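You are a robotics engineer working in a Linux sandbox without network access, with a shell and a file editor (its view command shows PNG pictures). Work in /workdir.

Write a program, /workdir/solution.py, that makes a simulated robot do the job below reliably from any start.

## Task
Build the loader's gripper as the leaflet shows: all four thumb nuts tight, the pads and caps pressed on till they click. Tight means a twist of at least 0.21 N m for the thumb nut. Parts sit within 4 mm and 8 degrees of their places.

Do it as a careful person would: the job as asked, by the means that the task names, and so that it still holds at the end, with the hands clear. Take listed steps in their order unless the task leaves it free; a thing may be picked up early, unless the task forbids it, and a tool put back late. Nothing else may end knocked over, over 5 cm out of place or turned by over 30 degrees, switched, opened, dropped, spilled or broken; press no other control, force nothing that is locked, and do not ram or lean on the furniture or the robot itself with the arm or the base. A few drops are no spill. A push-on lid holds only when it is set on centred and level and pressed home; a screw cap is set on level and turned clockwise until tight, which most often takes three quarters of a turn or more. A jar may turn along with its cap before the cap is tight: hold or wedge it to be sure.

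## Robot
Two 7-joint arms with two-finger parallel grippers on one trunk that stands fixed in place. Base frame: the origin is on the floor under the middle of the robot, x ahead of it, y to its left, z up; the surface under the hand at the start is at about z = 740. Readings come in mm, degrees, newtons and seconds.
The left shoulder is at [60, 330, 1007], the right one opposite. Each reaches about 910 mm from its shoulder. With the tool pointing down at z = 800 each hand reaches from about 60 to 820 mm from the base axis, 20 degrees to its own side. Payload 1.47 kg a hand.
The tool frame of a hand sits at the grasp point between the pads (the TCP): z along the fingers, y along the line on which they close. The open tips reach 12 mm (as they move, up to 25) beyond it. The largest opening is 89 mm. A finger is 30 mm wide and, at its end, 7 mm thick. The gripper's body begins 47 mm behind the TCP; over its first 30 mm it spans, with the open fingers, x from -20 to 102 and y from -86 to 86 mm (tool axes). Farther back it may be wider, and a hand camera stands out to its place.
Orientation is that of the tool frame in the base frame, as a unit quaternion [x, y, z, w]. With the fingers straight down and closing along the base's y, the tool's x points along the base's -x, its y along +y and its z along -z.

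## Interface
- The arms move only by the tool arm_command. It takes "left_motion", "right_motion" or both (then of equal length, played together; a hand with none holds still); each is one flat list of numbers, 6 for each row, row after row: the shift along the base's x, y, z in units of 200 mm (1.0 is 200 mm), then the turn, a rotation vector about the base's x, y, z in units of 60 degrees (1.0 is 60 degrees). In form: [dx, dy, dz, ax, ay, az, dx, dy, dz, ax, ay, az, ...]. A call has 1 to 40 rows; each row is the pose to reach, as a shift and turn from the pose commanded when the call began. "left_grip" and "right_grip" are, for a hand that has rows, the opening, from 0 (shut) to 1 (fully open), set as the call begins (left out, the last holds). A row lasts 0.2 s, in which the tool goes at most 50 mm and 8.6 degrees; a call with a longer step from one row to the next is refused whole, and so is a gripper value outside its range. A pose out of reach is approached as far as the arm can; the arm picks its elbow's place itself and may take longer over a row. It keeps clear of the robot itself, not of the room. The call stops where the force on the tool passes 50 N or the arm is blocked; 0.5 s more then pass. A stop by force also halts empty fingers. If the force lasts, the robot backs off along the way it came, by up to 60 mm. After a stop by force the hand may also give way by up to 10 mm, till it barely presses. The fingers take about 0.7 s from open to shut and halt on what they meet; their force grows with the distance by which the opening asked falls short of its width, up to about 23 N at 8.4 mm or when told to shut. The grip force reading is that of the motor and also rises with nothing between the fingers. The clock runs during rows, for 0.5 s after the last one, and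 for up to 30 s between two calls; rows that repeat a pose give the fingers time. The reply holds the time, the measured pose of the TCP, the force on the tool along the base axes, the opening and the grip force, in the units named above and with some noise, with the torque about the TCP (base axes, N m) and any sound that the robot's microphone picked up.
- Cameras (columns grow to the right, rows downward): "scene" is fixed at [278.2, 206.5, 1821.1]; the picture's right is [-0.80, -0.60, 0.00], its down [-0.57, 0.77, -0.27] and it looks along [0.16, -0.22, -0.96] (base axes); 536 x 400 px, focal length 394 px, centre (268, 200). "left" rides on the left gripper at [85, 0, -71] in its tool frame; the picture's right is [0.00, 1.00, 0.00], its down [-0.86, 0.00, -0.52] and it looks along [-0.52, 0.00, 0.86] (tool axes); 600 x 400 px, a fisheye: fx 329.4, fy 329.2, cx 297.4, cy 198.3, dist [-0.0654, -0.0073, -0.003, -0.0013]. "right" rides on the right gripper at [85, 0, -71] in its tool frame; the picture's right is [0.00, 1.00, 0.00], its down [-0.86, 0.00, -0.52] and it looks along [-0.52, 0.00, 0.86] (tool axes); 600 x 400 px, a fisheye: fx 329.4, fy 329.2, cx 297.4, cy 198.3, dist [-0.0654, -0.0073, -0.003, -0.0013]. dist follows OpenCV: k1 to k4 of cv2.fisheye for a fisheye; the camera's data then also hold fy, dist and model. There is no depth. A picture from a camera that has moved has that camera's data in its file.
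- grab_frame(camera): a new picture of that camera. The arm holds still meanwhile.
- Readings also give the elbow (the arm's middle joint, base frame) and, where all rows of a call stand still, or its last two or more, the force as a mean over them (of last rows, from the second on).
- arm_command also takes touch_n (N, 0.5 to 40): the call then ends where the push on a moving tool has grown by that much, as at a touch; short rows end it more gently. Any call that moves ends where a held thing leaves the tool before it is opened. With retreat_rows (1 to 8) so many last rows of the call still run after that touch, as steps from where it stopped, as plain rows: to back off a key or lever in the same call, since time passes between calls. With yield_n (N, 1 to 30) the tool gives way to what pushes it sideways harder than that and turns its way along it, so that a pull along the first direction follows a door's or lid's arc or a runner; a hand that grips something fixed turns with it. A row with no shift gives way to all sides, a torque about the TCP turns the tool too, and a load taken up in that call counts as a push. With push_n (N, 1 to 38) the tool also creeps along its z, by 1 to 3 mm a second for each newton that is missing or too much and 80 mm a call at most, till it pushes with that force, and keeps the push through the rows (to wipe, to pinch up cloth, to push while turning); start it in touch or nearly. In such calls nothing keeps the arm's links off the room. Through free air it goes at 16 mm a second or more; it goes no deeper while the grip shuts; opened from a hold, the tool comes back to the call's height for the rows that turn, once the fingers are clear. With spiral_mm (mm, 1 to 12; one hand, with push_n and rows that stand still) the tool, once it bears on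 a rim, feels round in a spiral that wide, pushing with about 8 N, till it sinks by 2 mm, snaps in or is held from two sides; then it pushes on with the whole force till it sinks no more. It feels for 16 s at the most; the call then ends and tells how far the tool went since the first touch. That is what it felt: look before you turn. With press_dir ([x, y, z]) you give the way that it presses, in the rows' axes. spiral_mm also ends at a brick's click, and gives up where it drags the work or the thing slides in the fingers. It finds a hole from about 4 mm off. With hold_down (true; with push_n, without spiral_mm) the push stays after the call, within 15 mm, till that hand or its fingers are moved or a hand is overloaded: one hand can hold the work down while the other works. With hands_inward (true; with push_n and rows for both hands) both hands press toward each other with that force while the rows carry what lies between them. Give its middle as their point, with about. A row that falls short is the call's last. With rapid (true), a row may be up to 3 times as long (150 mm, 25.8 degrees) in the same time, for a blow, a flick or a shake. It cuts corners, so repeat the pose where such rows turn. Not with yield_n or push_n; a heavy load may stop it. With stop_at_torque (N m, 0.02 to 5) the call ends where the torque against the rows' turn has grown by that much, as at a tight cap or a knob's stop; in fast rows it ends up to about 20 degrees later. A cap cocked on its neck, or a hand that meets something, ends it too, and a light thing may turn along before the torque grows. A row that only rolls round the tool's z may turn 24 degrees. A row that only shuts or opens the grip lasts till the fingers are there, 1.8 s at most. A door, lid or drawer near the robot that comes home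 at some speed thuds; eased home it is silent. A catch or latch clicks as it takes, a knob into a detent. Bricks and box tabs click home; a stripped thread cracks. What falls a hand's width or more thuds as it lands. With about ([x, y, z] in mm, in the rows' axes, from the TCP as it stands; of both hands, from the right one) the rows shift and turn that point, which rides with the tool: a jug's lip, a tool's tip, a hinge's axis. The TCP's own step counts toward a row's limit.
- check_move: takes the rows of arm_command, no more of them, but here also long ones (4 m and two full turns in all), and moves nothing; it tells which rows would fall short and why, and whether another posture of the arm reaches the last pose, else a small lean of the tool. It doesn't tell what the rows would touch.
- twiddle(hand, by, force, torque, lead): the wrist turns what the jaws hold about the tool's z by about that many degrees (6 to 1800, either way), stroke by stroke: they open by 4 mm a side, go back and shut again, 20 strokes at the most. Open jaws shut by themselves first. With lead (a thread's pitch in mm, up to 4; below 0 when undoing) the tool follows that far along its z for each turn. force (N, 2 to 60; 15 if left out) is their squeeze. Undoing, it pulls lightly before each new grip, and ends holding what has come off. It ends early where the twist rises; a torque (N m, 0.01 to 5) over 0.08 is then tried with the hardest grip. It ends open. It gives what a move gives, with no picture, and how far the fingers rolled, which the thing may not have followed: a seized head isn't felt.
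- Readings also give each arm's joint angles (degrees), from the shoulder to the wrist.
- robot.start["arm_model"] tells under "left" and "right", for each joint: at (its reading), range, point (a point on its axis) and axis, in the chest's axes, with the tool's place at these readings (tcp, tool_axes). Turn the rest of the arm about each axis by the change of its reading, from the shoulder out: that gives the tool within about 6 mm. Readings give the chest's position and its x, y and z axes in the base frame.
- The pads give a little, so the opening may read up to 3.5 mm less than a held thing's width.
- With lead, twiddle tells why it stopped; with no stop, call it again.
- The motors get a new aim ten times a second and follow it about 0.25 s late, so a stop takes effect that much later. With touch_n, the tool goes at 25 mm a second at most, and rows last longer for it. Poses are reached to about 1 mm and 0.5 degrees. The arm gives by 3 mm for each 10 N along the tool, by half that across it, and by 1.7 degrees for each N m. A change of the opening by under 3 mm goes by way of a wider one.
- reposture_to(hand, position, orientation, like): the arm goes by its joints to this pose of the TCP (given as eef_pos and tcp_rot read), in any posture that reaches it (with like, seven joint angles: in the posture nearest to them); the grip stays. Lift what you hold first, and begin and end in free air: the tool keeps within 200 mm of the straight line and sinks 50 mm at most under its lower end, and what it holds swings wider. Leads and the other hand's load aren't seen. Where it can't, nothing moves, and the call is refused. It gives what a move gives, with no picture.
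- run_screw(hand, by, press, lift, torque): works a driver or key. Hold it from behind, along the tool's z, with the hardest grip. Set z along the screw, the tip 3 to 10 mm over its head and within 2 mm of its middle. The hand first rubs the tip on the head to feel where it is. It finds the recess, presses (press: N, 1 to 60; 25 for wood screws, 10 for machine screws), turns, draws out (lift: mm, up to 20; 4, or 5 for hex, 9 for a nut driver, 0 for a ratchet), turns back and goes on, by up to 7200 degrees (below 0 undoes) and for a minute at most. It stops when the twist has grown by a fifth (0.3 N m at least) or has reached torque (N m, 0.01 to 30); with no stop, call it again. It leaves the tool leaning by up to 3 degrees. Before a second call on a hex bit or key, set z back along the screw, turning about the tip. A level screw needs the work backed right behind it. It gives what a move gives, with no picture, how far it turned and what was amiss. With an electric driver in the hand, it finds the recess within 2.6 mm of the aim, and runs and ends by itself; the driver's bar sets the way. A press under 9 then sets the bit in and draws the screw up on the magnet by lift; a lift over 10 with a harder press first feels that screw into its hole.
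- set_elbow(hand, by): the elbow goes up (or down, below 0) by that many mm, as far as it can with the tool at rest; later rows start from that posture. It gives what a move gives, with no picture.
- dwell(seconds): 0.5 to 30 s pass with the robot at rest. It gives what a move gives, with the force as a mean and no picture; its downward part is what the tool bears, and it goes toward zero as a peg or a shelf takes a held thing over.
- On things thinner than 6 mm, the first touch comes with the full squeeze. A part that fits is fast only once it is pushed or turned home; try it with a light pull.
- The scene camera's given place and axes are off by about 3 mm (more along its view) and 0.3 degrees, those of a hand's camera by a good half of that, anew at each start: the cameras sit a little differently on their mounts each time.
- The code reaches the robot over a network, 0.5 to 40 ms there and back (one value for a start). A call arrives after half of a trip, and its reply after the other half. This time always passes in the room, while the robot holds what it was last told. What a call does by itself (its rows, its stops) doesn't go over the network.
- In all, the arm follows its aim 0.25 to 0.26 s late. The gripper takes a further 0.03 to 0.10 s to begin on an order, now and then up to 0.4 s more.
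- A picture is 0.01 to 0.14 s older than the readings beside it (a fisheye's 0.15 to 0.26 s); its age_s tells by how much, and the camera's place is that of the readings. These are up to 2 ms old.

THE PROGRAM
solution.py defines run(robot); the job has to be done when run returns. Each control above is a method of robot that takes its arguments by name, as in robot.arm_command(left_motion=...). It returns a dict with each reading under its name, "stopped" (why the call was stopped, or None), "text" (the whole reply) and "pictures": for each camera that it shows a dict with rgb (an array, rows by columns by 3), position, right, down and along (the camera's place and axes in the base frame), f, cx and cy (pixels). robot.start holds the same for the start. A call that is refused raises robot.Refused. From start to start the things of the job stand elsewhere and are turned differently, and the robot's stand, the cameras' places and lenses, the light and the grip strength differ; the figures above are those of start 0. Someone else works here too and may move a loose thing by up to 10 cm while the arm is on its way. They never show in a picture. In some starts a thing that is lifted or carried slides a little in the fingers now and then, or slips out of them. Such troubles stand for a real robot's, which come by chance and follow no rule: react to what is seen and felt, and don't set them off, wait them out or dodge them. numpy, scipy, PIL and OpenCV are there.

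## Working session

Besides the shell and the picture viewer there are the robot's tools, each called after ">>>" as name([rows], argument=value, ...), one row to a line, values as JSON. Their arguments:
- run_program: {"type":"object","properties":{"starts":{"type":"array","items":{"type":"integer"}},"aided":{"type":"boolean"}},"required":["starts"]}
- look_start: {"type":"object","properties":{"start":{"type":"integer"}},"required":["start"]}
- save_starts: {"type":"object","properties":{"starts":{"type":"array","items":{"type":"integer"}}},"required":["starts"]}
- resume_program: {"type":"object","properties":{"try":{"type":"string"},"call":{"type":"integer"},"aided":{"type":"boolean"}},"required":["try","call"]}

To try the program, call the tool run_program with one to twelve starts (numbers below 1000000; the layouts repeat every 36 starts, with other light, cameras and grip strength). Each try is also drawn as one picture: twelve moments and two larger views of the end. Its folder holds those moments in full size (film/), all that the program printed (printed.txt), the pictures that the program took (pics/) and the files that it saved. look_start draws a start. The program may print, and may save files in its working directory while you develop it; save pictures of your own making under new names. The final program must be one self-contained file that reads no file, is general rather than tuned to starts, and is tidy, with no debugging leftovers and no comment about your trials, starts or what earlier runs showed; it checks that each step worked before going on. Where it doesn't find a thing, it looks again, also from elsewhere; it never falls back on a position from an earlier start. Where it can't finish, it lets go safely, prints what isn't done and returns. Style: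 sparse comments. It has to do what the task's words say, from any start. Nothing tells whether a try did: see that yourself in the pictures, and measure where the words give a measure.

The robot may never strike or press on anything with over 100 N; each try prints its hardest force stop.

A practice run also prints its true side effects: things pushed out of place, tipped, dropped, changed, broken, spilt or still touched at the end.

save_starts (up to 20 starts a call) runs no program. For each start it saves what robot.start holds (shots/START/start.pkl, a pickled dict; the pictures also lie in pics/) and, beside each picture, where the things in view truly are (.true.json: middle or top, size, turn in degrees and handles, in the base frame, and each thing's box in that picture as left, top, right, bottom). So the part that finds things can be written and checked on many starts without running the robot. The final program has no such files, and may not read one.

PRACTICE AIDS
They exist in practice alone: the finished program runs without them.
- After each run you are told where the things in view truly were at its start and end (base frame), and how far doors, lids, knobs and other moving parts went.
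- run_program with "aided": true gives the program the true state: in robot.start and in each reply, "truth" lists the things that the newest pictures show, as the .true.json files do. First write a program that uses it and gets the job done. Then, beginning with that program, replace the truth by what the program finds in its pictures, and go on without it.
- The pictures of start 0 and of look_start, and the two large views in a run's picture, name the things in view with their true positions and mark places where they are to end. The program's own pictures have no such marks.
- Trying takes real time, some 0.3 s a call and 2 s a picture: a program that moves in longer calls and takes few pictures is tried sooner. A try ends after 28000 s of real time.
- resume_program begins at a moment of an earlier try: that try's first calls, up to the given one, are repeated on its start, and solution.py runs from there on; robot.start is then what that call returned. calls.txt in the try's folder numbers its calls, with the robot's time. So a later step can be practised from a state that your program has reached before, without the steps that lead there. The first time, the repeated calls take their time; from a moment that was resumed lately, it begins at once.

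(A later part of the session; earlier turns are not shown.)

View /workdir/v/a.png

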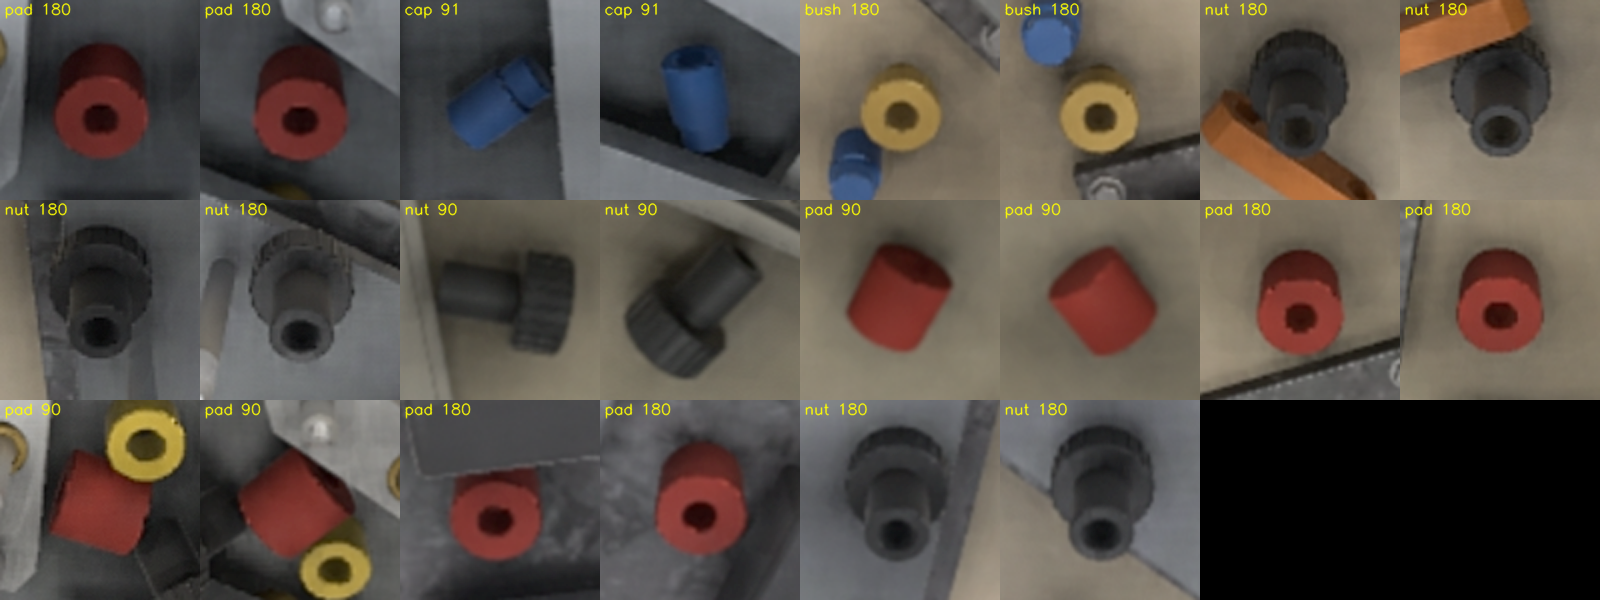

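View /workdir/v/b.png

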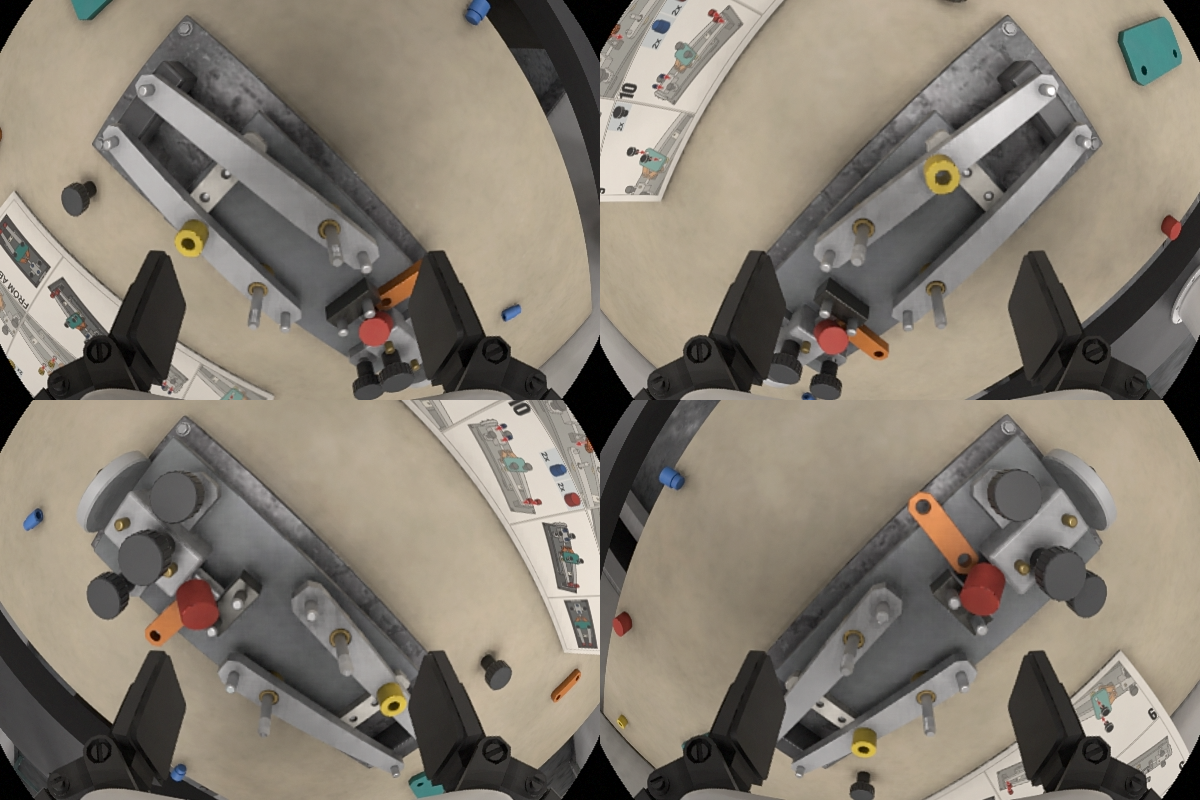

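```bash
cd /workdir && wc -l src/*.py dev/*.py && cat src/a_head.py src/b_solid.py src/c_models.py
```

```text
   76 src/a_head.py
  122 src/b_solid.py
   82 src/c_models.py
  171 src/d_view.py
  139 src/e_find.py
  135 src/f_bench.py
  165 src/g_hand.py
  155 src/h_mover.py
  263 src/i_job.py
   26 dev/base0.py
   43 dev/cam.py
   59 dev/common.py
    9 dev/crop.py
   51 dev/devlog.py
   20 dev/e1.py
   35 dev/e2.py
   31 dev/e3.py
   52 dev/fitdims.py
   39 dev/fitround.py
   27 dev/kin.py
    8 dev/list.py
   28 dev/plantest.py
   10 dev/seats.py
    9 dev/sheet.py
   19 dev/slides.py
   28 dev/t.py
    7 dev/t2.py
   17 dev/x1.py
   32 dev/x2.py
    7 dev/x3.py
   69 dev/x4.py
   15 dev/x5.py
 1949 total
import time
from collections import namedtuple
from functools import lru_cache

import cv2
import numpy as np
from scipy.spatial.transform import Rotation

TABLE = 740.0
UP = np.array([0.0, 0.0, 1.0])
DOWN = np.diag([-1.0, 1.0, -1.0])


# ---------------------------------------------------------------- poses

def turn(vector):
    return cv2.Rodrigues(np.radians(np.asarray(vector, float)))[0]


def turn_vector(R):
    return Rotation.from_matrix(R).as_rotvec(degrees=True)


def pose(p, R=np.eye(3)):
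    T = np.eye(4)
    T[:3, :3], T[:3, 3] = R, p
    return T


def flat(x, y, z=0.0, yaw=0.0):
    return pose([x, y, z], turn([0, 0, yaw]))


def inverse(T):
    return pose(-T[:3, :3].T @ T[:3, 3], T[:3, :3].T)


def apply(T, X):
    return np.asarray(X, float) @ T[:3, :3].T + T[:3, 3]


def shifted(T, by):
    return pose(T[:3, 3] + by, T[:3, :3])


def raised(T, by):
    return shifted(T, UP * by)


def offset(A, B):
    """The shift and turn, in the base's axes, that take pose A to pose B."""
    return np.r_[B[:3, 3] - A[:3, 3], turn_vector(B[:3, :3] @ A[:3, :3].T)]


def angle_between(A, B):
    return float(np.degrees(np.arccos(np.clip((np.sum(A[:3, :3] * B[:3, :3]) - 1) / 2, -1, 1))))


def unit(v):
    return v / (np.linalg.norm(v, axis=-1, keepdims=True) + 1e-12)


def heading(v):
    return float(np.degrees(np.arctan2(v[1], v[0])))


def wrap(angle, period=360.0):
    return (angle + period / 2) % period - period / 2


def tilt_of(T):
    return float(np.degrees(np.arccos(np.clip(T[2, 2], -1, 1))))


def apart(a, b):
    return float(np.hypot(a[0] - b[0], a[1] - b[1]))


# ---------------------------------------------------------------- shapes

def circle(x, y, r, n):
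    a = np.arange(n) * 2 * np.pi / n
    return np.c_[x + r * np.cos(a), y + r * np.sin(a)]


class Solid:
    """A convex prism along z of its own frame, with the edges that a camera can see of it."""

    def __init__(self, outline, z0, z1, holes=(), disc=None, frame=np.eye(4), socket=0.0):
        self.outline, self.z0, self.z1 = np.array(outline, float), z0, z1
        self.holes, self.disc, self.frame = holes, disc, frame
        side = np.roll(self.outline, -1, axis=0) - self.outline
        self.sides = unit(np.c_[side[:, 1], -side[:, 0]])
        self.normals = np.vstack([np.c_[self.sides, np.zeros(len(side))], UP, -UP])
        self.offsets = np.r_[(self.sides * self.outline).sum(1), z1, -z0]
        corners = [np.c_[self.outline, np.full(len(side), z)] for z in (z0, z1)]
        self.corners = apply(frame, np.vstack(corners))
        rims = [self.ring(*h) for h in holes]
        if disc:
            rim = self.ring(*disc)
        else:
            rim = np.vstack([self.line(a, d) for a, d in zip(self.outline, side)])
        loops = [(r, z) for r in rims + [rim] for z in (z0, z1)] + ([(self.ring(0, 0, socket), z0)] if socket else [])
        self.points = np.vstack([np.c_[r[:, :2], np.full(len(r), z)] for r, z in loops])
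        self.tangents = np.vstack([np.c_[r[:, 2:], np.zeros(len(r))] for r, z in loops])

    @staticmethod
    def ring(x, y, r):
        c = circle(0, 0, 1, int(12 + 2.01 * r))
        return np.c_[c * r + [x, y], -c[:, 1], c[:, 0]]

    @staticmethod
    def line(a, d):
        length = np.linalg.norm(d)
        n = int(1.37 + length / (2.5 + length / 80))
        return np.c_[a + np.outer((np.arange(n) + 0.5) / n, d), np.tile(d / length, (n, 1))]

    def edges(self, eye):
        eye = apply(inverse(self.frame), eye)
        if self.disc:
            x, y, r = self.disc
            half = np.arccos(min(1.0, r / max(apart(eye, (x, y)), 1e-6)))
            a = np.arctan2(eye[1] - y, eye[0] - x) + np.array([half, -half])
            grazing = np.c_[x + r * np.cos(a), y + r * np.sin(a)]
        else:
            front = ((eye[:2] - self.outline) * self.sides).sum(1) > 0
            grazing = self.outline[front != np.roll(front, 1)]
        n = int(1.37 + (self.z1 - self.z0) / 2.5)
        z = self.z0 + (np.arange(n) + 0.5) / n * (self.z1 - self.z0)
        walls = np.c_[np.repeat(grazing, n, axis=0), np.tile(z, len(grazing))]
        tangents = np.vstack([self.tangents, np.tile(UP, (len(walls), 1))])
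        return apply(self.frame, np.vstack([self.points, walls])), tangents @ self.frame[:3, :3].T

    def crossing(self, A, B, grow=0.0):
        """How far along the way from A to B the solid begins (0 to 1); inf where the way misses it."""
        back = inverse(self.frame)
        A, B = apply(back, A), apply(back, B)
        rate = (B - A) @ self.normals.T + 1e-9
        t = (self.offsets + grow - A @ self.normals.T) / rate
        enter = np.maximum(np.where(rate < 0, t, 0).max(-1), 0)
        return np.where(enter < np.minimum(np.where(rate > 0, t, 1).min(-1), 1), enter, np.inf)

    def distance(self, X):
        return (apply(inverse(self.frame), X) @ self.normals.T - self.offsets).max(-1)


def rod(x, y, r, z0, z1, bore=0.0, **more):
    return Solid(circle(x, y, r, 16), z0, z1, [(x, y, bore)] if bore else [], (x, y, r), **more)


def block(x0, x1, y0, y1, z0, z1, cut=0.0, **more):
    if cut:
        outline = [(x0 + cut, y0), (x1 - cut, y0), (x1, y0 + cut), (x1, y1 - cut),
                   (x1 - cut, y1), (x0 + cut, y1), (x0, y1 - cut), (x0, y0 + cut)]
    else:
        outline = [(x0, y0), (x1, y0), (x1, y1), (x0, y1)]
    return Solid(outline, z0, z1, **more)


def along_x(z):
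    return pose([0, 0, z], turn([0, 90, 0]))


def middle(solids):
    corners = np.vstack([s.corners for s in solids])
    return (corners.min(0) + corners.max(0)) / 2


def skin(solids, spacing=5.0):
    """Points along all edges and over the end faces of these solids."""
    points = []
    for solid in solids:
        n = len(solid.outline)
        for ring in (solid.corners[:n], solid.corners[n:]):
            lines = list(zip(ring, np.roll(ring, 1, axis=0)))
            if n == 4:
                lines += [(ring[0] + f * (ring[3] - ring[0]), ring[1] + f * (ring[2] - ring[1])) for f in (0.25, 0.5, 0.75)]
            points += [np.linspace(a, b, int(np.linalg.norm(b - a) / spacing) + 1, endpoint=False) for a, b in lines]
        points += [np.linspace(a, b, int(np.linalg.norm(b - a) / spacing / 2) + 2)[1:-1]
                   for a, b in zip(solid.corners[:n], solid.corners[n:])]
    return np.vstack(points)


def distances(X, things, enough=25.0):
    """Each point's distance from these things, as far as it is under `enough`."""
    low, high, out = X.min(0) - enough, X.max(0) + enough, np.full(len(X), float(enough))
    for solids, T in things:
        for solid in solids:
            corners = apply(T, solid.corners)
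            a, b = corners.min(0), corners.max(0)
            if (a < high).all() and (b > low).all():
                near = np.flatnonzero(((X > a - enough) & (X < b + enough)).all(1))
                out[near] = np.minimum(out[near], solid.distance(apply(inverse(T), X[near])))
    return out


def gap(X, things, enough=25.0):
    return float(distances(X, things, enough).min())


# ---------------------------------------------------------------- the kit (mm, each in its own frame, foot at z = 0)

SIDES = (1, -1)
PLATE = 32.0
STUD_X, STUD_Y, STUD_TOP = -135.0, 40.0, 54.0
POST_Y, POST_TOP = 36.0, 93.0
DOWEL_X, DOWEL_Y, DOWEL_TOP = 74.0, 12.0, 39.0
LINK = 44.4

FIXTURE = [
    block(-195, 185, -70, 70, 0, 7),
    block(-179, 87, -55, 55, 22, PLATE),
    block(140, 162, -39.5, 39.5, 7, 40.5),
    rod(0, 0, 33, -192, -180, frame=along_x(43)),
    *(rod(0, s * POST_Y, 4, PLATE, POST_TOP) for s in SIDES),
    *(rod(STUD_X, s * STUD_Y, 4, PLATE, STUD_TOP) for s in SIDES),
    *(rod(DOWEL_X, s * DOWEL_Y, 2.8, PLATE, DOWEL_TOP) for s in SIDES),
]

SHAPES = {
    "slide rail": [block(-45, 45, -9, 9, 0, 10, 3, holes=[(s * DOWEL_Y, 0, 3.6) for s in SIDES])],
    "air cylinder": [
        block(-33.7, 33.7, -17.6, 17.6, 0, 31.8),
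        block(-13, 13, -52, 52, 0, 12, 5, holes=[(0, s * STUD_Y, 4.6) for s in SIDES]),
        rod(0, 0, 5, 34, 58, frame=along_x(16)),
        block(58, 75.6, -21.8, 21.8, 6, 22.3),
        *(rod(s * 22, 0, 3.9, 32, 41.2) for s in SIDES),
        *(rod(67, s * 13, 4, 22, 37.5) for s in SIDES),
    ],
    "thumb nut": [rod(0, 0, 7.5, 0, 22.8), rod(0, 0, 14, 22.8, 35.4)],
    "flanged bush": [rod(0, 0, 10.55, 0, 10.1), rod(0, 0, 6.8, 10.1, 22, 4.6)],
    "finger lever": [
        Solid([(-43, -6), (-37, -12), (20, -12), (156.5, -8.8), (162, -3.3), (162, 3.3), (156.5, 8.8),
               (20, 12), (-37, 12), (-43, 6)], 0, 12, [(0, 0, 7.6)]),
        rod(-32, 0, 4, 12, 29.4),
        rod(150, 0, 4, 12, 23.5),
    ],
    "toggle link": [block(-31.1, 31.1, -9, 9, 0, 12, 5, holes=[(s * LINK / 2, 0, 4.6) for s in SIDES])],
    "spacer sleeve": [rod(0, 0, 9.45, 0, 18, 4.9)],
    "cover plate": [block(-28, 28, -52, 52, 0, 10, 8, holes=[(14, s * POST_Y, 4.6) for s in SIDES])],
    "port cap": [rod(0, 0, 7.85, 0, 16.7), rod(0, 0, 6.5, 16.7, 25.1)],
    "jaw pad": [rod(0, 0, 11.45, 0, 22)],
}

# count, turn that maps it onto itself (0: round), width between the jaws, finger tips above its foot, grips (x, y, yaw)
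Kind = namedtuple("Kind", "count period width tips grips")
ROUND = [(0, 0, yaw) for yaw in range(0, 360, 15)]
KIT = {
    "cover plate": Kind(1, 360, 56, 1.8, [(0, y, yaw) for y in (0, -20, 20) for yaw in (90, 270)]),
    "jaw pad": Kind(2, 0, 24, 5, ROUND),
    "port cap": Kind(2, 0, 16, 4, ROUND),
    "toggle link": Kind(2, 180, 18, 1.8, [(x, 0, yaw) for x in (0, -10, 10) for yaw in (0, 180)]),
    "spacer sleeve": Kind(2, 0, 20, 3, ROUND),
    "flanged bush": Kind(2, 0, 22, 1.8, ROUND),
    "finger lever": Kind(2, 360, 23.5, 1.8, [(x, 0, yaw) for x in (45, 30, 65, 85) for yaw in (0, 180)]),
    "air cylinder": Kind(1, 360, 36, 14, [(x, 0, yaw) for x in (10, -5) for yaw in (0, 180)]),
    "slide rail": Kind(1, 180, 18, 1.8, [(x, 0, yaw) for x in (0, -20, 20) for yaw in (0, 180)]),
    "thumb nut": Kind(4, 0, 28, 23, ROUND),
}

LEAFLET = [Solid([(0, 0), (200, 0), (152, 253)], -215, 215, frame=pose([0, 0, 0], turn([90, 0, 0])))]
WALLS = [block(-900, -560, -900, 900, -100, 900), block(575, 900, -900, 900, -100, 900)]
TABLE_TOP = block(-565, 545, -260, 460, -900, 900)


def tip_reach(opening):
    return float(np.sqrt(55.0 ** 2 - ((opening - 18) / 2) ** 2)) - 29.7


def hand_solids(opening):
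    tip, half = tip_reach(opening), opening / 2
    solids = [block(-20, 20, -half - 42, half + 42, -77, -47), block(-42, 42, -52, 52, -200, -77)]
    for depth0, depth1, wide, thick in ((0, 19, 15, 7.5), (19, 37, 15, 12), (37, 50, 17, 22), (50, 75, 19, 36)):
        for y0, y1 in ((half, half + thick), (-half - thick, -half)):
            solids.append(block(-wide, wide, y0, y1, tip - depth1, tip - depth0))
    return solids


CAMERA_BODY = block(20, 104, -24, 24, -130, -48)
CAMERA = pose([85, 0, -71.2], turn([0, 0, 90]) @ turn([-31.14, 0, 0]))
```

```bash
cd /workdir && cat src/d_view.py src/e_find.py
```

```text
# ---------------------------------------------------------------- cameras and edge fitting

class View:
    """One picture; `fix` corrects the camera's given place and axes (3 mm, 3 degrees)."""

    def __init__(self, picture, fix, covers=()):
        self.rgb = np.asarray(picture["rgb"])
        u, _, vt = np.linalg.svd(np.array([picture["right"], picture["down"], picture["along"]], float).T)
        self.given = pose(picture["position"], u @ vt)
        self.focal = np.array([picture["f"], picture.get("fy", picture["f"])], float)
        self.centre = np.array([picture["cx"], picture["cy"]], float)
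        self.dist = np.asarray(picture.get("dist", ()), float).ravel()
        self.fisheye = picture.get("model") == "fisheye"
        self.covers = list(covers)
        self.tone = cv2.GaussianBlur(np.sqrt(self.rgb.astype(np.float32) + 8), (0, 0), 0.7)
        self.correct(fix)

    def correct(self, fix):
        self.frame = self.given @ pose(fix[:3], turn(fix[3:]))
        self.eye = self.frame[:3, 3]

    def stretch(self, angle):
        a, k = angle * angle, self.dist
        return 1 + a * (k[0] + a * (k[1] + a * (k[2] + a * k[3])))

    def project(self, X):
        c = (np.asarray(X, float) - self.eye) @ self.frame[:3, :3]
        r = np.hypot(c[..., 0], c[..., 1]) + 1e-9
        if self.fisheye:
            angle = np.minimum(np.arctan2(r, c[..., 2]), 1.3)
            scale = angle * self.stretch(angle) / r
        else:
            scale = 1 / np.maximum(c[..., 2], 1.0)
        return self.centre + self.focal * c[..., :2] * scale[..., None]

    def ray(self, uv):
        m = (np.asarray(uv, float) - self.centre) / self.focal
        r = np.linalg.norm(m, axis=-1, keepdims=True) + 1e-9
        if not self.fisheye:
            return unit(np.concatenate([m, np.ones_like(r)], -1)) @ self.frame[:3, :3].T
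        angle = r
        for _ in range(8):
            angle = r / self.stretch(angle)
        return np.concatenate([m / r * np.sin(angle), np.cos(angle)], -1) @ self.frame[:3, :3].T

    def on_plane(self, uv, z):
        ray = self.ray(uv)
        return self.eye + ray * ((z - self.eye[2]) / np.minimum(ray[..., 2], -1e-3))[..., None]

    def inside(self, uv, margin=4):
        h, w = self.rgb.shape[:2]
        ok = (uv > margin).all(-1) & (uv < np.array([w, h]) - 1 - margin).all(-1)
        if self.fisheye:
            ok &= np.linalg.norm(uv - self.centre, axis=-1) < 0.93 * self.focal[0]
        return ok

    def sample(self, image, uv):
        uv = uv.astype(np.float32)
        return cv2.remap(image, uv[..., 0], uv[..., 1], cv2.INTER_LINEAR, borderMode=cv2.BORDER_REPLICATE)

    def hidden(self, X, things, grow):
        out = np.zeros(len(X), bool)
        for solids, T in things:
            back = inverse(T)
            local, eye = apply(back, X), apply(back, self.eye)
            for solid in solids:
                out |= solid.crossing(local, eye, grow) < 1
        return out

    def trace(self, things):
        """For each pixel: the point that it shows, and on which of the things (-1: on the table's plane)."""
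        h, w = self.rgb.shape[:2]
        ends = self.on_plane(np.dstack(np.meshgrid(np.arange(w), np.arange(h))), TABLE)
        share, which = np.ones((h, w)), np.full((h, w), -1)
        for i, (solids, T) in enumerate(things):
            for solid in solids:
                uv = self.project(apply(T, solid.points @ solid.frame[:3, :3].T + solid.frame[:3, 3]))
                a, b = (np.clip(c, 0, [w, h]).astype(int) for c in (uv.min(0) - 25, uv.max(0) + 25))
                box = np.s_[a[1]:b[1], a[0]:b[0]]
                t = solid.crossing(apply(inverse(T), self.eye), apply(inverse(T), ends[box]))
                which[box][t < share[box]] = i
                share[box] = np.minimum(share[box], t)
        return self.eye + share[..., None] * (ends - self.eye), which

    def edges(self, solids, T, others=()):
        """Points and tangents, in the thing's frame, of its edges that this picture shows."""
        eye = apply(inverse(T), self.eye)
        points, tangents = (np.vstack(a) for a in zip(*(s.edges(eye) for s in solids)))
        X = apply(T, points)
        ok = self.inside(self.project(X)) & ~self.hidden(X, [(solids, T)], -0.3)
        ok[ok] = ~(self.hidden(X[ok], others, -0.3) | self.hidden(X[ok], self.covers, 1.0))
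        return points[ok], tangents[ok]

    def across(self, X, tangents):
        uv = self.project(X)
        t = unit(self.project(X + 0.1 * tangents) - uv)
        return uv, t, np.stack([-t[..., 1], t[..., 0]], -1)

    def search(self, X, tangents, reach):
        """The nearest clear step in the picture across each edge point, and how clear it is."""
        uv, t, n = self.across(X, tangents)
        s = np.arange(-reach - 1.5, reach + 1.51, 0.5)
        line = uv[:, None] + s[None, :, None] * n[:, None]
        profile = sum(self.sample(self.tone, line + k * t[:, None]) for k in (-1.2, 0, 1.2)) / 3
        step = np.linalg.norm(profile[:, 3:] - profile[:, :-3], axis=2) / 1.5
        s = (s[3:] + s[:-3]) / 2
        peak = (step[:, 1:-1] >= step[:, :-2]) & (step[:, 1:-1] >= step[:, 2:])
        merit = peak * np.sqrt(step[:, 1:-1]) * np.exp(-0.5 * (s[1:-1] / (0.7 * reach)) ** 2)
        i, rows = merit.argmax(1) + 1, np.arange(len(uv))
        a, b, c = step[rows, i - 1], step[rows, i], step[rows, i + 1]
        offset = s[i] + 0.25 * np.clip((c - a) / np.maximum(2 * b - a - c, 1e-6), -2, 2)
        return uv + offset[:, None] * n, n, np.clip((b - 0.08) / 0.35, 0, 1) * (merit.max(1) > 0)


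def solve(residuals, weights, x, prior, scale, start=None):
    """Robust Gauss-Newton; `prior` is each parameter's spread about `start`."""
    start = np.zeros(len(x)) if start is None else start
    r = residuals(x)
    J = np.stack([(residuals(x + 1e-3 * e) - r) / 1e-3 for e in np.eye(len(x))], 1)
    step = np.zeros(len(x))
    for _ in range(5):
        w = weights / (1 + ((r + J @ step) / scale) ** 2) ** 1.5
        H = J.T @ (J * w[:, None]) + np.diag(prior ** -2.0)
        step = -np.linalg.solve(H, J.T @ (w * r) + (x - start) / prior ** 2)
    return x + step, r + J @ step, H


def moved(T, x, pivot):
    """T shifted by x[:3] and turned by x[3:] about a point, all in the base frame."""
    R = turn(x[3:6])
    return pose(pivot + R @ (T[:3, 3] - pivot) + x[:3], R @ T[:3, :3])


Fit = namedtuple("Fit", "T support count")


def fit(views, solids, T, spread, others=(), reaches=(5, 3, 2, 1.5), axes=np.eye(3), pivot=None):
    """The pose that lays the thing's edges on the pictures, the share of them that is found, and their number.

    `spread` tells how far it may lie from T: three shifts along `axes` and three turns about them.
    """
    pivot = apply(T, middle(solids)) if pivot is None else pivot
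    spread = np.array(spread, float)
    free = spread > 0
    basis = np.kron(np.eye(2), axes)[:, free]
    x = np.zeros(free.sum())
    for reach in reaches:
        now, seen = moved(T, basis @ x, pivot), []
        for view in views:
            P, t = view.edges(solids, now, others)
            if len(P) > 3:
                seen.append((view, P, *view.search(apply(now, P), t @ now[:3, :3].T, reach)))
        if not seen:
            return Fit(T, 0.0, 0)

        def residuals(y):
            M = moved(T, basis @ y, pivot)
            return np.concatenate([((v.project(apply(M, P)) - q) * n).sum(1) for v, P, q, n, _ in seen])

        weights = np.concatenate([s[-1] for s in seen])
        x, r, _ = solve(residuals, weights, x, spread[free], reach / 3)
    return Fit(moved(T, basis @ x, pivot), float(np.sum(np.sqrt(weights) * (np.abs(r) < 0.9)) / max(len(r), 20)), len(r))


def best_fit(views, solids, starts, *settings, **more):
    return max((fit(views, solids, T, *settings, **more) for T in starts), key=lambda hit: hit.support)


ON_TABLE = (20, 20, 0, 0, 0, 20)


# ---------------------------------------------------------------- finding things by colour and outline

def log_colours(view):
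    c = np.log(cv2.GaussianBlur(view.rgb.astype(np.float32), (0, 0), 0.8) + 3)
    return np.dstack([c[..., 0] - c[..., 1], c[..., 2] - c[..., 1], c.mean(2)])


def table_colour(view):
    grid = np.mgrid[380:760:10, -450:450:10].reshape(2, -1).T
    uv = view.project(np.c_[grid, np.full(len(grid), TABLE)])
    c = view.sample(log_colours(view), uv[view.inside(uv)][None])[0]
    first = np.median(c[c[:, 1] <= np.percentile(c[:, 1], 40)], axis=0)
    return np.median(c[np.abs(c[:, :2] - first[:2]).max(1) < 0.05], axis=0)


def colour_masks(c):
    """Which pixels have each kind's colour; `c` is log red, blue and brightness against the table's."""
    red, blue, light = c[..., 0], c[..., 1], c[..., 2]
    hue, strength = np.degrees(np.arctan2(blue, red)), np.hypot(red, blue)
    grey = (0.9 * blue - 0.43 * red > 0.065) & (strength < 0.33) & (red < 0.1)
    yellow = (hue > -105) & (hue < -62) & (strength > 0.17)
    return {
        "table": (0.9 * blue - 0.43 * red <= 0.065) & (strength < 0.12),
        "fixture": grey,
        "slide rail": grey & (light > -0.6),
        "air cylinder": grey | (light < -1.2),
        "finger lever": grey & (light > -1.1),
        "thumb nut": (grey & (light < -0.33)) | ((light < -1.1) & (strength < 0.33)),
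        "flanged bush": yellow,
        "spacer sleeve": yellow,
        "toggle link": (hue > -62) & (hue < -22) & (strength > 0.22),
        "jaw pad": (np.abs(hue) < 22) & (strength > 0.3),
        "cover plate": (np.abs(hue) > 152) & (strength > 0.33),
        "port cap": (hue > 105) & (hue < 150) & (strength > 0.36),
    }


def grown(mask, by):
    size = 2 * int(round(by)) + 1
    return cv2.dilate(mask.astype(np.uint8), cv2.getStructuringElement(cv2.MORPH_ELLIPSE, (size, size))) > 0


class Plan:
    """A picture laid onto the table's plane, where each thing shows as its shadow from the camera."""

    def __init__(self, view, table, low, high, step):
        self.view, self.low, self.step = view, np.array(low, float), step
        x, y = np.meshgrid(np.arange(low[0], high[0], step), np.arange(low[1], high[1], step))
        uv = view.project(np.dstack([x, y, np.full(x.shape, TABLE)]))
        self.shape = x.shape
        self.seen = view.inside(uv) & ~grown(self.shadow(view.covers), 3 / step)
        colours = view.sample(log_colours(view), uv) - table
        bare = self.seen & (np.abs(colours[..., :2]).max(2) < 0.05)
        if bare.mean() > 0.05:
            colours -= np.median(colours[bare], axis=0)
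        self.colours = colours
        self.masks = {k: m & self.seen for k, m in colour_masks(colours).items()}
        bare = cv2.erode(self.masks["table"].astype(np.uint8), np.ones((5, 5), np.uint8))
        count, labels, stats, _ = cv2.connectedComponentsWithStats(bare)
        wide = [i for i in range(1, count) if stats[i, 4] * step ** 2 > 1500]
        self.top = np.zeros(self.shape, np.uint8)
        if wide:
            cv2.fillConvexPoly(self.top, cv2.convexHull(cv2.findNonZero(np.isin(labels, wide).astype(np.uint8))), 1)
        self.top = self.top > 0

    def cast(self, X):
        eye = self.view.eye
        scale = (eye[2] - TABLE) / np.maximum(eye[2] - X[..., 2:], 8.0)
        return (eye[:2] + (X[..., :2] - eye[:2]) * scale - self.low) / self.step

    def shadow(self, things, corner=(0, 0), shape=None):
        mask = np.zeros(shape or self.shape, np.uint8)
        for solids, T in things:
            for solid in solids:
                outline = (self.cast(apply(T, solid.corners)) - corner) * 8
                cv2.fillConvexPoly(mask, cv2.convexHull(outline.astype(np.int32)), 1, shift=3)
        return mask > 0

    def share(self, kind, solids, T, others):
        """How much of the thing's shadow has its colour."""
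        body = self.shadow([(solids, T)]) & self.seen & ~self.shadow(others)
        return float(self.masks[kind][body].mean()) if body.sum() > 10 else 1.0

    def under(self, cell, T, solids):
        """T shifted so that the shadow of the thing's middle falls on this cell."""
        eye, mid = self.view.eye, apply(T, middle(solids))
        xy = eye[:2] + (self.low + cell * self.step - eye[:2]) * (eye[2] - mid[2]) / (eye[2] - TABLE)
        return shifted(T, np.r_[xy - mid[:2], 0])

    def slide(self, solids, T, inner, outer, play):
        """The best shift of the thing's shadow within `play` cells: its score and the pose."""
        cells = self.cast(apply(T, np.vstack([s.corners for s in solids])))
        rim = int(np.ceil(7 / self.step))
        a, b = np.floor(cells.min(0)).astype(int) - rim, np.ceil(cells.max(0)).astype(int) + rim + 1
        body = self.shadow([(solids, T)], a, tuple(b - a)[::-1])
        ring = grown(body, rim) & ~grown(body, 1)
        size, centre = tuple(int(v) for v in b - a + 2 * play), tuple((a + b - 1) / 2)
        score = sum(cv2.matchTemplate(cv2.getRectSubPix(field, size, centre), np.float32(m / m.sum()), cv2.TM_CCORR)
                    for field, m in ((inner, body), (outer, ring)))
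        _, best, _, at = cv2.minMaxLoc(score)
        return best - 1, self.under(self.cast(apply(T, middle(solids))) + at - play, T, solids)

    def find(self, kind, solids, rests, yaws, known=(), anywhere=False):
        """Poses at which the picture shows such a thing, best first, each with a score up to 1."""
        taken = grown(self.shadow(known), 1)
        own = self.masks[kind] & ~taken
        unknown = taken | ~self.seen | (~self.top & ~own)
        around = ~own if anywhere else self.masks["table"]
        inner = np.float32(np.pad((own + 0.35 * (taken | ~self.seen))[1:-1, 1:-1], 1))
        outer = np.float32(np.maximum(around, 0.75 * unknown))
        left = cv2.morphologyEx(np.uint8(own & (self.top | anywhere)), cv2.MORPH_OPEN, np.ones((2, 2), np.uint8))
        size = max(np.prod(np.sort(np.ptp(s.corners, axis=0))[:2]) for s in solids) / self.step ** 2
        size = max(size, 0.5 * max(cv2.contourArea(np.float32(s.outline)) for s in solids) / self.step ** 2)
        found = []
        count, labels, stats, centres = cv2.connectedComponentsWithStats(left)
        for i in range(1, count):
            if not 0.4 * size < stats[i, 4] < 60 * size:
                continue
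            blob = labels == i
            if kind in ("flanged bush", "spacer sleeve"):
                red, blue = self.colours[blob].mean(0)[:2]
                if (red > -0.195 * blue) != (kind == "flanged bush"):
                    continue
            for _ in range(3):
                cells = cv2.findNonZero(np.uint8(blob))[:, 0]
                centre, play = (cells.min(0) + cells.max(0)) / 2, np.ptp(cells, axis=0) // 2 + 2
                tries = [(R, yaw) for R, steps in zip(rests, yaws) for yaw in steps]
                _, T = max((self.slide(solids, self.under(centre, flat(0, 0, TABLE, yaw) @ R, solids), inner, outer, play)
                            for R, yaw in tries), key=lambda hit: hit[0])
                score, T = self.slide(solids, T, inner, outer, np.array([4, 4]))
                if score < 0.35:
                    break
                found.append((score, T))
                blob &= ~grown(self.shadow([(solids, T)]), 3 / self.step)
                if blob.sum() < 0.6 * size:
                    break
        return sorted(found, key=lambda hit: -hit[0])
```

```bash
cd /workdir && cat src/f_bench.py src/g_hand.py
```

```text
# ---------------------------------------------------------------- what is where on the bench

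class Trouble(Exception):
    """A step didn't work out; it may be tried afresh."""


class Part:
    def __init__(self, kind, T, seen_from=np.inf):
        self.kind, self.T, self.seen_from = kind, T, seen_from
        self.solids, self.kit = SHAPES[kind], KIT[kind]

    def thing(self):
        return self.solids, self.T

    def centre(self):
        return apply(self.T, middle(self.solids))

    def play(self, shift, spin):
        return shift, shift, 0, 0, 0, spin * bool(self.kit.period)


class Bench:
    def __init__(self, views):
        self.loose, self.fitted = [], []
        plans = [Plan(v, v.table, (150, -700), (1350, 700), 3.0) for v in views]
        hits = [T for p in plans for _, T in p.find("fixture", FIXTURE, [np.eye(4)], [range(-105, -70, 5)], anywhere=True)[:1]]
        self.base, support = max((fit(views, FIXTURE, T, ON_TABLE) for T in hits), key=lambda h: h[1], default=(None, 0))
        if support < 0.35:
            raise Trouble("the fixture isn't in sight")
        self.find_leaflet(views)

    def find_leaflet(self, views):
        plans = [Plan(v, v.table, (150, -700), (1350, 700), 4.0) for v in views]
        bare = np.float32(np.any([p.masks["table"] for p in plans], axis=0))
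        foot, play = [block(0, 100, -215, 215, 0, 0.1)], np.array([28, 70])
        _, self.leaflet = max((plans[0].slide(foot, self.base @ flat(0, 230, 0, yaw), 1 - bare, bare, play)
                               for yaw in range(66, 115, 2)), key=lambda hit: hit[0])

    def built(self, without=None):
        return [(FIXTURE, self.base)] + [p.thing() for p in self.fitted if p is not without]

    def things(self, without=None):
        return self.built(without) + [(LEAFLET, self.leaflet)] + [p.thing() for p in self.loose if p is not without]

    def upright(self):
        return [(LEAFLET, self.leaflet), (WALLS, self.base)]

    def obstacles(self, without=None):
        return self.things(without) + [(WALLS, self.base)]

    def on_table(self, p, margin=0.0):
        return TABLE_TOP.distance(apply(inverse(self.base), p)) < -margin

    def in_sight(self, view, part):
        """The share of the part that this picture can show."""
        X = apply(part.T, np.vstack([s.points[::2] for s in part.solids]))
        ok = view.inside(view.project(X), 8) & ~view.hidden(X, view.covers, 1.0)
        return float((ok & ~view.hidden(X, self.things(part), -0.5)).mean())

    def confirm(self, plan, part):
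        """Refit a loose part in this picture; False if it isn't there."""
        view, others = plan.view, self.things(part)
        far = np.linalg.norm(part.centre() - view.eye)
        reaches = (10, 6, 3, 2, 1.5) if far < 0.7 * part.seen_from else (4, 2, 1.5)
        T, support = fit([view], part.solids, part.T, part.play(5, 5), others, reaches)
        if support < 0.5 or plan.share(part.kind, part.solids, T, others) < 0.4:
            return False
        if far < 1.3 * part.seen_from:
            part.T, part.seen_from = T, far
        return True

    def study(self, view, centre, radius, step):
        """Bring the list of loose parts up to date around a point; gives those that the picture shows."""
        plan = Plan(view, view.table, centre[:2] - radius, centre[:2] + radius, step)
        shown = []
        for part in [p for p in self.loose if np.abs(p.centre() - centre)[:2].max() < radius - 40]:
            sight = self.in_sight(view, part)
            if sight > 0.45 and self.confirm(plan, part):
                shown.append(part)
            elif sight > 0.8 and np.linalg.norm(part.centre() - view.eye) < max(1.5 * part.seen_from, 350):
                note('gone', part.kind, part.T[:3, 3])  #DEV
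                self.loose.remove(part)
        for kind, kit in KIT.items():
            if sum(p.kind == kind for p in self.fitted) == kit.count:
                continue
            yaws = np.arange(0, kit.period, 5 if kind == "finger lever" else 10) if kit.period else [0]
            for score, T in plan.find(kind, SHAPES[kind], [np.eye(4)], [yaws], self.things()):
                part = Part(kind, T, np.linalg.norm(T[:3, 3] - view.eye))
                twins = [T, T @ flat(0, 0, 0, 180)] if kind == "cover plate" else [T]
                part.T, support = max((fit([view], part.solids, M, part.play(20, 20), self.things(), (8, 5, 3, 2, 1.5))
                                       for M in twins), key=lambda hit: hit[1])
                clear = all(apart(part.centre(), p.centre()) > 12 for p in self.loose)
                if clear and score > 0.4 and support > 0.6 and score + support > 1.25 and self.in_sight(view, part) > 0.6:
                    note('new', kind, part.T[:3, 3], heading(part.T[:, 0]), score, support)  #DEV
                    self.loose.append(part)
                    shown.append(part)
        return shown

    def refit_levers(self, view, held=()):
        for lever in [p for p in self.fitted if p.kind == "finger lever"]:
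            T, support = fit([view], lever.solids, lever.T, (0.2, 0.2, 0, 0, 0, 3), self.built(lever) + list(held),
                             (12, 7, 4, 2, 1.5), pivot=lever.T[:3, 3])
            note('lever', (inverse(self.base) @ T)[:2, 3], heading((inverse(self.base) @ T)[:, 0]), support)  #DEV
            if support > 0.5:
                lever.T = T

    def missing(self):
        return [kind for kind, kit in KIT.items() if sum(p.kind == kind for p in self.loose + self.fitted) < kit.count]


def calibrate(views, base):
    """Fit the fixture's pose and both hand cameras' errors together to these pictures."""
    names = sorted({v.name for v in views})
    x, prior = np.zeros(3 + 6 * len(names)), np.array([5, 5, 2] + [1.8, 1.8, 1.8, 0.2, 0.2, 0.2] * len(names))

    def place(y):
        for view in views:
            view.correct(y[3 + 6 * names.index(view.name):][:6])
        return moved(base, np.r_[y[:2], 0, 0, 0, y[2]], base[:3, 3])

    for reach in (9, 6, 4, 2.5, 1.5, 1.5):
        T, seen = place(x), []
        for view in views:
            P, t = view.edges(FIXTURE, T)
            seen.append((view, P, *view.search(apply(T, P), t @ T[:3, :3].T, reach)))

        def residuals(y):
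            M = place(y)
            return np.concatenate([((v.project(apply(M, P)) - q) * n).sum(1) for v, P, q, n, _ in seen])

        x, r, _ = solve(residuals, np.concatenate([s[-1] for s in seen]) * 0.3, x, prior, reach / 3)
    note('calibrated', x, float(np.median(np.abs(r))))  #DEV
    return place(x), {name: x[3 + 6 * i:][:6] for i, name in enumerate(names)}


# ---------------------------------------------------------------- arms

class Dropped(Trouble):
    pass


class Hand:
    def __init__(self, robot, readings, name):
        self.robot, self.readings, self.name = robot, readings, name
        self.side = 1 if name == "left" else -1
        model, chest = robot.start["arm_model"][name], np.array(robot.start["chest position"])
        self.at, self.limits = np.array(model["at"]), np.array(model["range"])
        self.points, self.axes = np.array(model["point"]) + chest, unit(np.array(model["axis"]))
        self.rest = pose(np.array(model["tcp"]) + chest, self.tool()[:3, :3])
        self.shoulder = self.points[0]
        self.span = np.linalg.norm(np.diff(self.points[[1, 3, 5]], axis=0), axis=1).sum()
        wrist = apply(inverse(self.rest), self.points[5])
        self.wrist_back, self.wrist_aside = -wrist[2], np.hypot(*wrist[:2])
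        self.fix = np.zeros(6)
        self.table = table_colour(View(robot.start["pictures"][name], self.fix))
        self.load = self.hold = self.width = None
        self.snapped = False
        self.aim, self.parked = self.tool(), False

    def read(self, what):
        return self.readings[f"{self.name}_{what}"]

    def tool(self):
        return pose(self.read("eef_pos"), Rotation.from_quat(self.read("tcp_rot")).as_matrix())

    def opening(self):
        return float(self.read("gripper_width"))

    def thing(self):
        return hand_solids(self.opening()) + [CAMERA_BODY], self.tool()

    def skin(self):
        points = hand_skin(round(self.opening()))
        return np.vstack([points, apply(self.hold, skin(self.load.solids))]) if self.load else points

    def forward(self, q):
        R, t, points, axes = np.eye(3), np.zeros(3), [], []
        for point, axis, angle in zip(self.points, self.axes, q - self.at):
            points.append(R @ point + t)
            axes.append(R @ axis)
            Q = turn(axis * angle)
            t, R = t + R @ (point - Q @ point), R @ Q
        return pose(t, R) @ self.rest, np.array(points), np.array(axes)

    def outward(self, p):
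        return unit((p[:3] - self.shoulder) * [1, 1, 0])

    def slack(self, T):
        """How much longer the arm is than this pose needs."""
        z = T[:3, 2]
        neck = T[:3, 3] - self.wrist_back * z
        out = self.outward(neck)
        return self.span - np.linalg.norm(neck - self.wrist_aside * unit(out - (out @ z) * z) - self.shoulder)

    def joints(self, T, margin=3):
        """The posture with the elbow straight up that gives this pose, or None."""
        if self.slack(T) < -3:
            return None
        swing = -self.side * heading(T[:3, 3] - self.shoulder)
        q = np.array([swing, 15, 0, 100, 0, 55, wrap(swing + self.side * heading(-T[:3, 0]) - 180)])
        free = [0, 1, 3, 4, 5, 6]
        for _ in range(40):
            M, points, axes = self.forward(q)
            error = np.r_[T[:3, 3] - M[:3, 3], 300 * cv2.Rodrigues(T[:3, :3] @ M[:3, :3].T)[0].ravel()]
            if np.linalg.norm(error) < 0.1:
                q[6] = wrap(q[6])
                return q if ((q > self.limits[:, 0] + margin) & (q < self.limits[:, 1] - margin)).all() else None
            J = np.hstack([np.cross(axes, M[:3, 3] - points), 300 * axes]).T[:, free]
            q[free] += np.clip(np.degrees(np.linalg.solve(J.T @ J + 25 * np.eye(6), J.T @ error)), -20, 20)
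        return None

    def leaned(self, T, slack=4.0, pivot=None):
        """T, with the tool leaning outward no more than the arm's reach demands."""
        pivot = T[:3, 3] if pivot is None else pivot
        axis = np.cross(self.outward(T[:3, 3]), UP)
        for angle in np.arange(0, 50, 0.5):
            M = moved(T, np.r_[0, 0, 0, axis * angle], pivot)
            if self.slack(M) >= slack:
                break
        return M

    def call(self, control, aim, /, **arguments):
        """`aim` is the pose that the call commands; moves scatter about it, so later ones start from it."""
        try:
            reply = getattr(self.robot, control)(**arguments)
        except self.robot.Refused as refusal:
            raise Trouble(f"{control} was refused: {refusal}") from None
        self.readings.update(reply)
        if aim is None or reply["stopped"] or np.linalg.norm(aim[:3, 3] - self.read("eef_pos")) > 8:
            self.resync()
        else:
            self.aim = aim
        log_call(self, control, arguments, reply)  #DEV
        self.snapped |= "snap" in str(reply.get("heard"))
        if self.load and self.opening() < self.width - 5:
            raise Dropped(f"the {self.load.kind} slipped out")
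        return reply

    def resync(self):
        now = self.tool()
        self.aim = now if angle_between(self.aim, now) > 0.7 else pose(now[:3, 3], self.aim[:3, :3])

    def rows(self, rows, opening=None, **options):
        rows = np.array(rows, float)
        if opening is not None:
            options[f"{self.name}_grip"] = float(np.clip(opening / 89, 0, 1))
        options[f"{self.name}_motion"] = (rows / [200, 200, 200, 60, 60, 60]).ravel().tolist()
        aim = None if "push_n" in options else moved(self.aim, rows[-1], self.aim[:3, 3])
        return self.call("arm_command", aim, **options)

    def by(self, shift, spin=(0, 0, 0), step=30.0, **options):
        """A straight move from the commanded pose; it ends early at a stop."""
        whole = np.r_[shift, spin].astype(float)
        n = int(np.ceil(max(np.linalg.norm(shift) / step, np.linalg.norm(spin) / 8, 1)))
        for done in range(0, n, 40):
            reply = self.rows(np.outer(np.arange(1, min(n - done, 40) + 1) / n, whole), **options)
            if reply["stopped"]:
                break
        return reply

    def line(self, T, **options):
        return self.by(*np.split(offset(self.aim, T), 2), **options)

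    def grip(self, opening):
        return self.rows(np.zeros((1, 6)), opening)

    def swing(self, T, q):
        reply = self.call("reposture_to", T, hand=self.name, position=T[:3, 3].tolist(),
                          orientation=Rotation.from_matrix(T[:3, :3]).as_quat().tolist(), like=q.tolist())
        if reply["stopped"]:
            raise Trouble(f"the {self.name} arm was stopped on its way")

    def glide(self, a, b):
        """Go gently along the way between two postures."""
        fine = [self.forward(q)[0] for q in np.linspace(a, b, 25)]
        rate = max(max(np.linalg.norm(B[:3, 3] - A[:3, 3]) / 28, angle_between(A, B) / 7.5) for A, B in zip(fine, fine[1:]))
        way = [self.forward(q)[0] for q in np.linspace(a, b, int(24 * rate) + 2)[1:]]
        for done in range(0, len(way), 20):
            if self.rows([offset(self.aim, T) for T in way[done:done + 20]])["stopped"]:
                raise Trouble(f"the {self.name} arm was stopped on its way")

    def view_of(self, picture):
        view = View(picture, self.fix)
        view.name, view.table, view.tool = self.name, self.table, view.given @ inverse(CAMERA)
        view.covers = [(hand_solids(self.opening()), view.tool)]
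        return view

    def look(self):
        time.sleep(0.5)
        reply = self.robot.grab_frame(camera=self.name)
        view = self.view_of(reply["pictures"][self.name])
        log_view(view, reply)  #DEV
        return view


@lru_cache(None)
def hand_skin(opening):
    return skin(hand_solids(opening) + [CAMERA_BODY])
```

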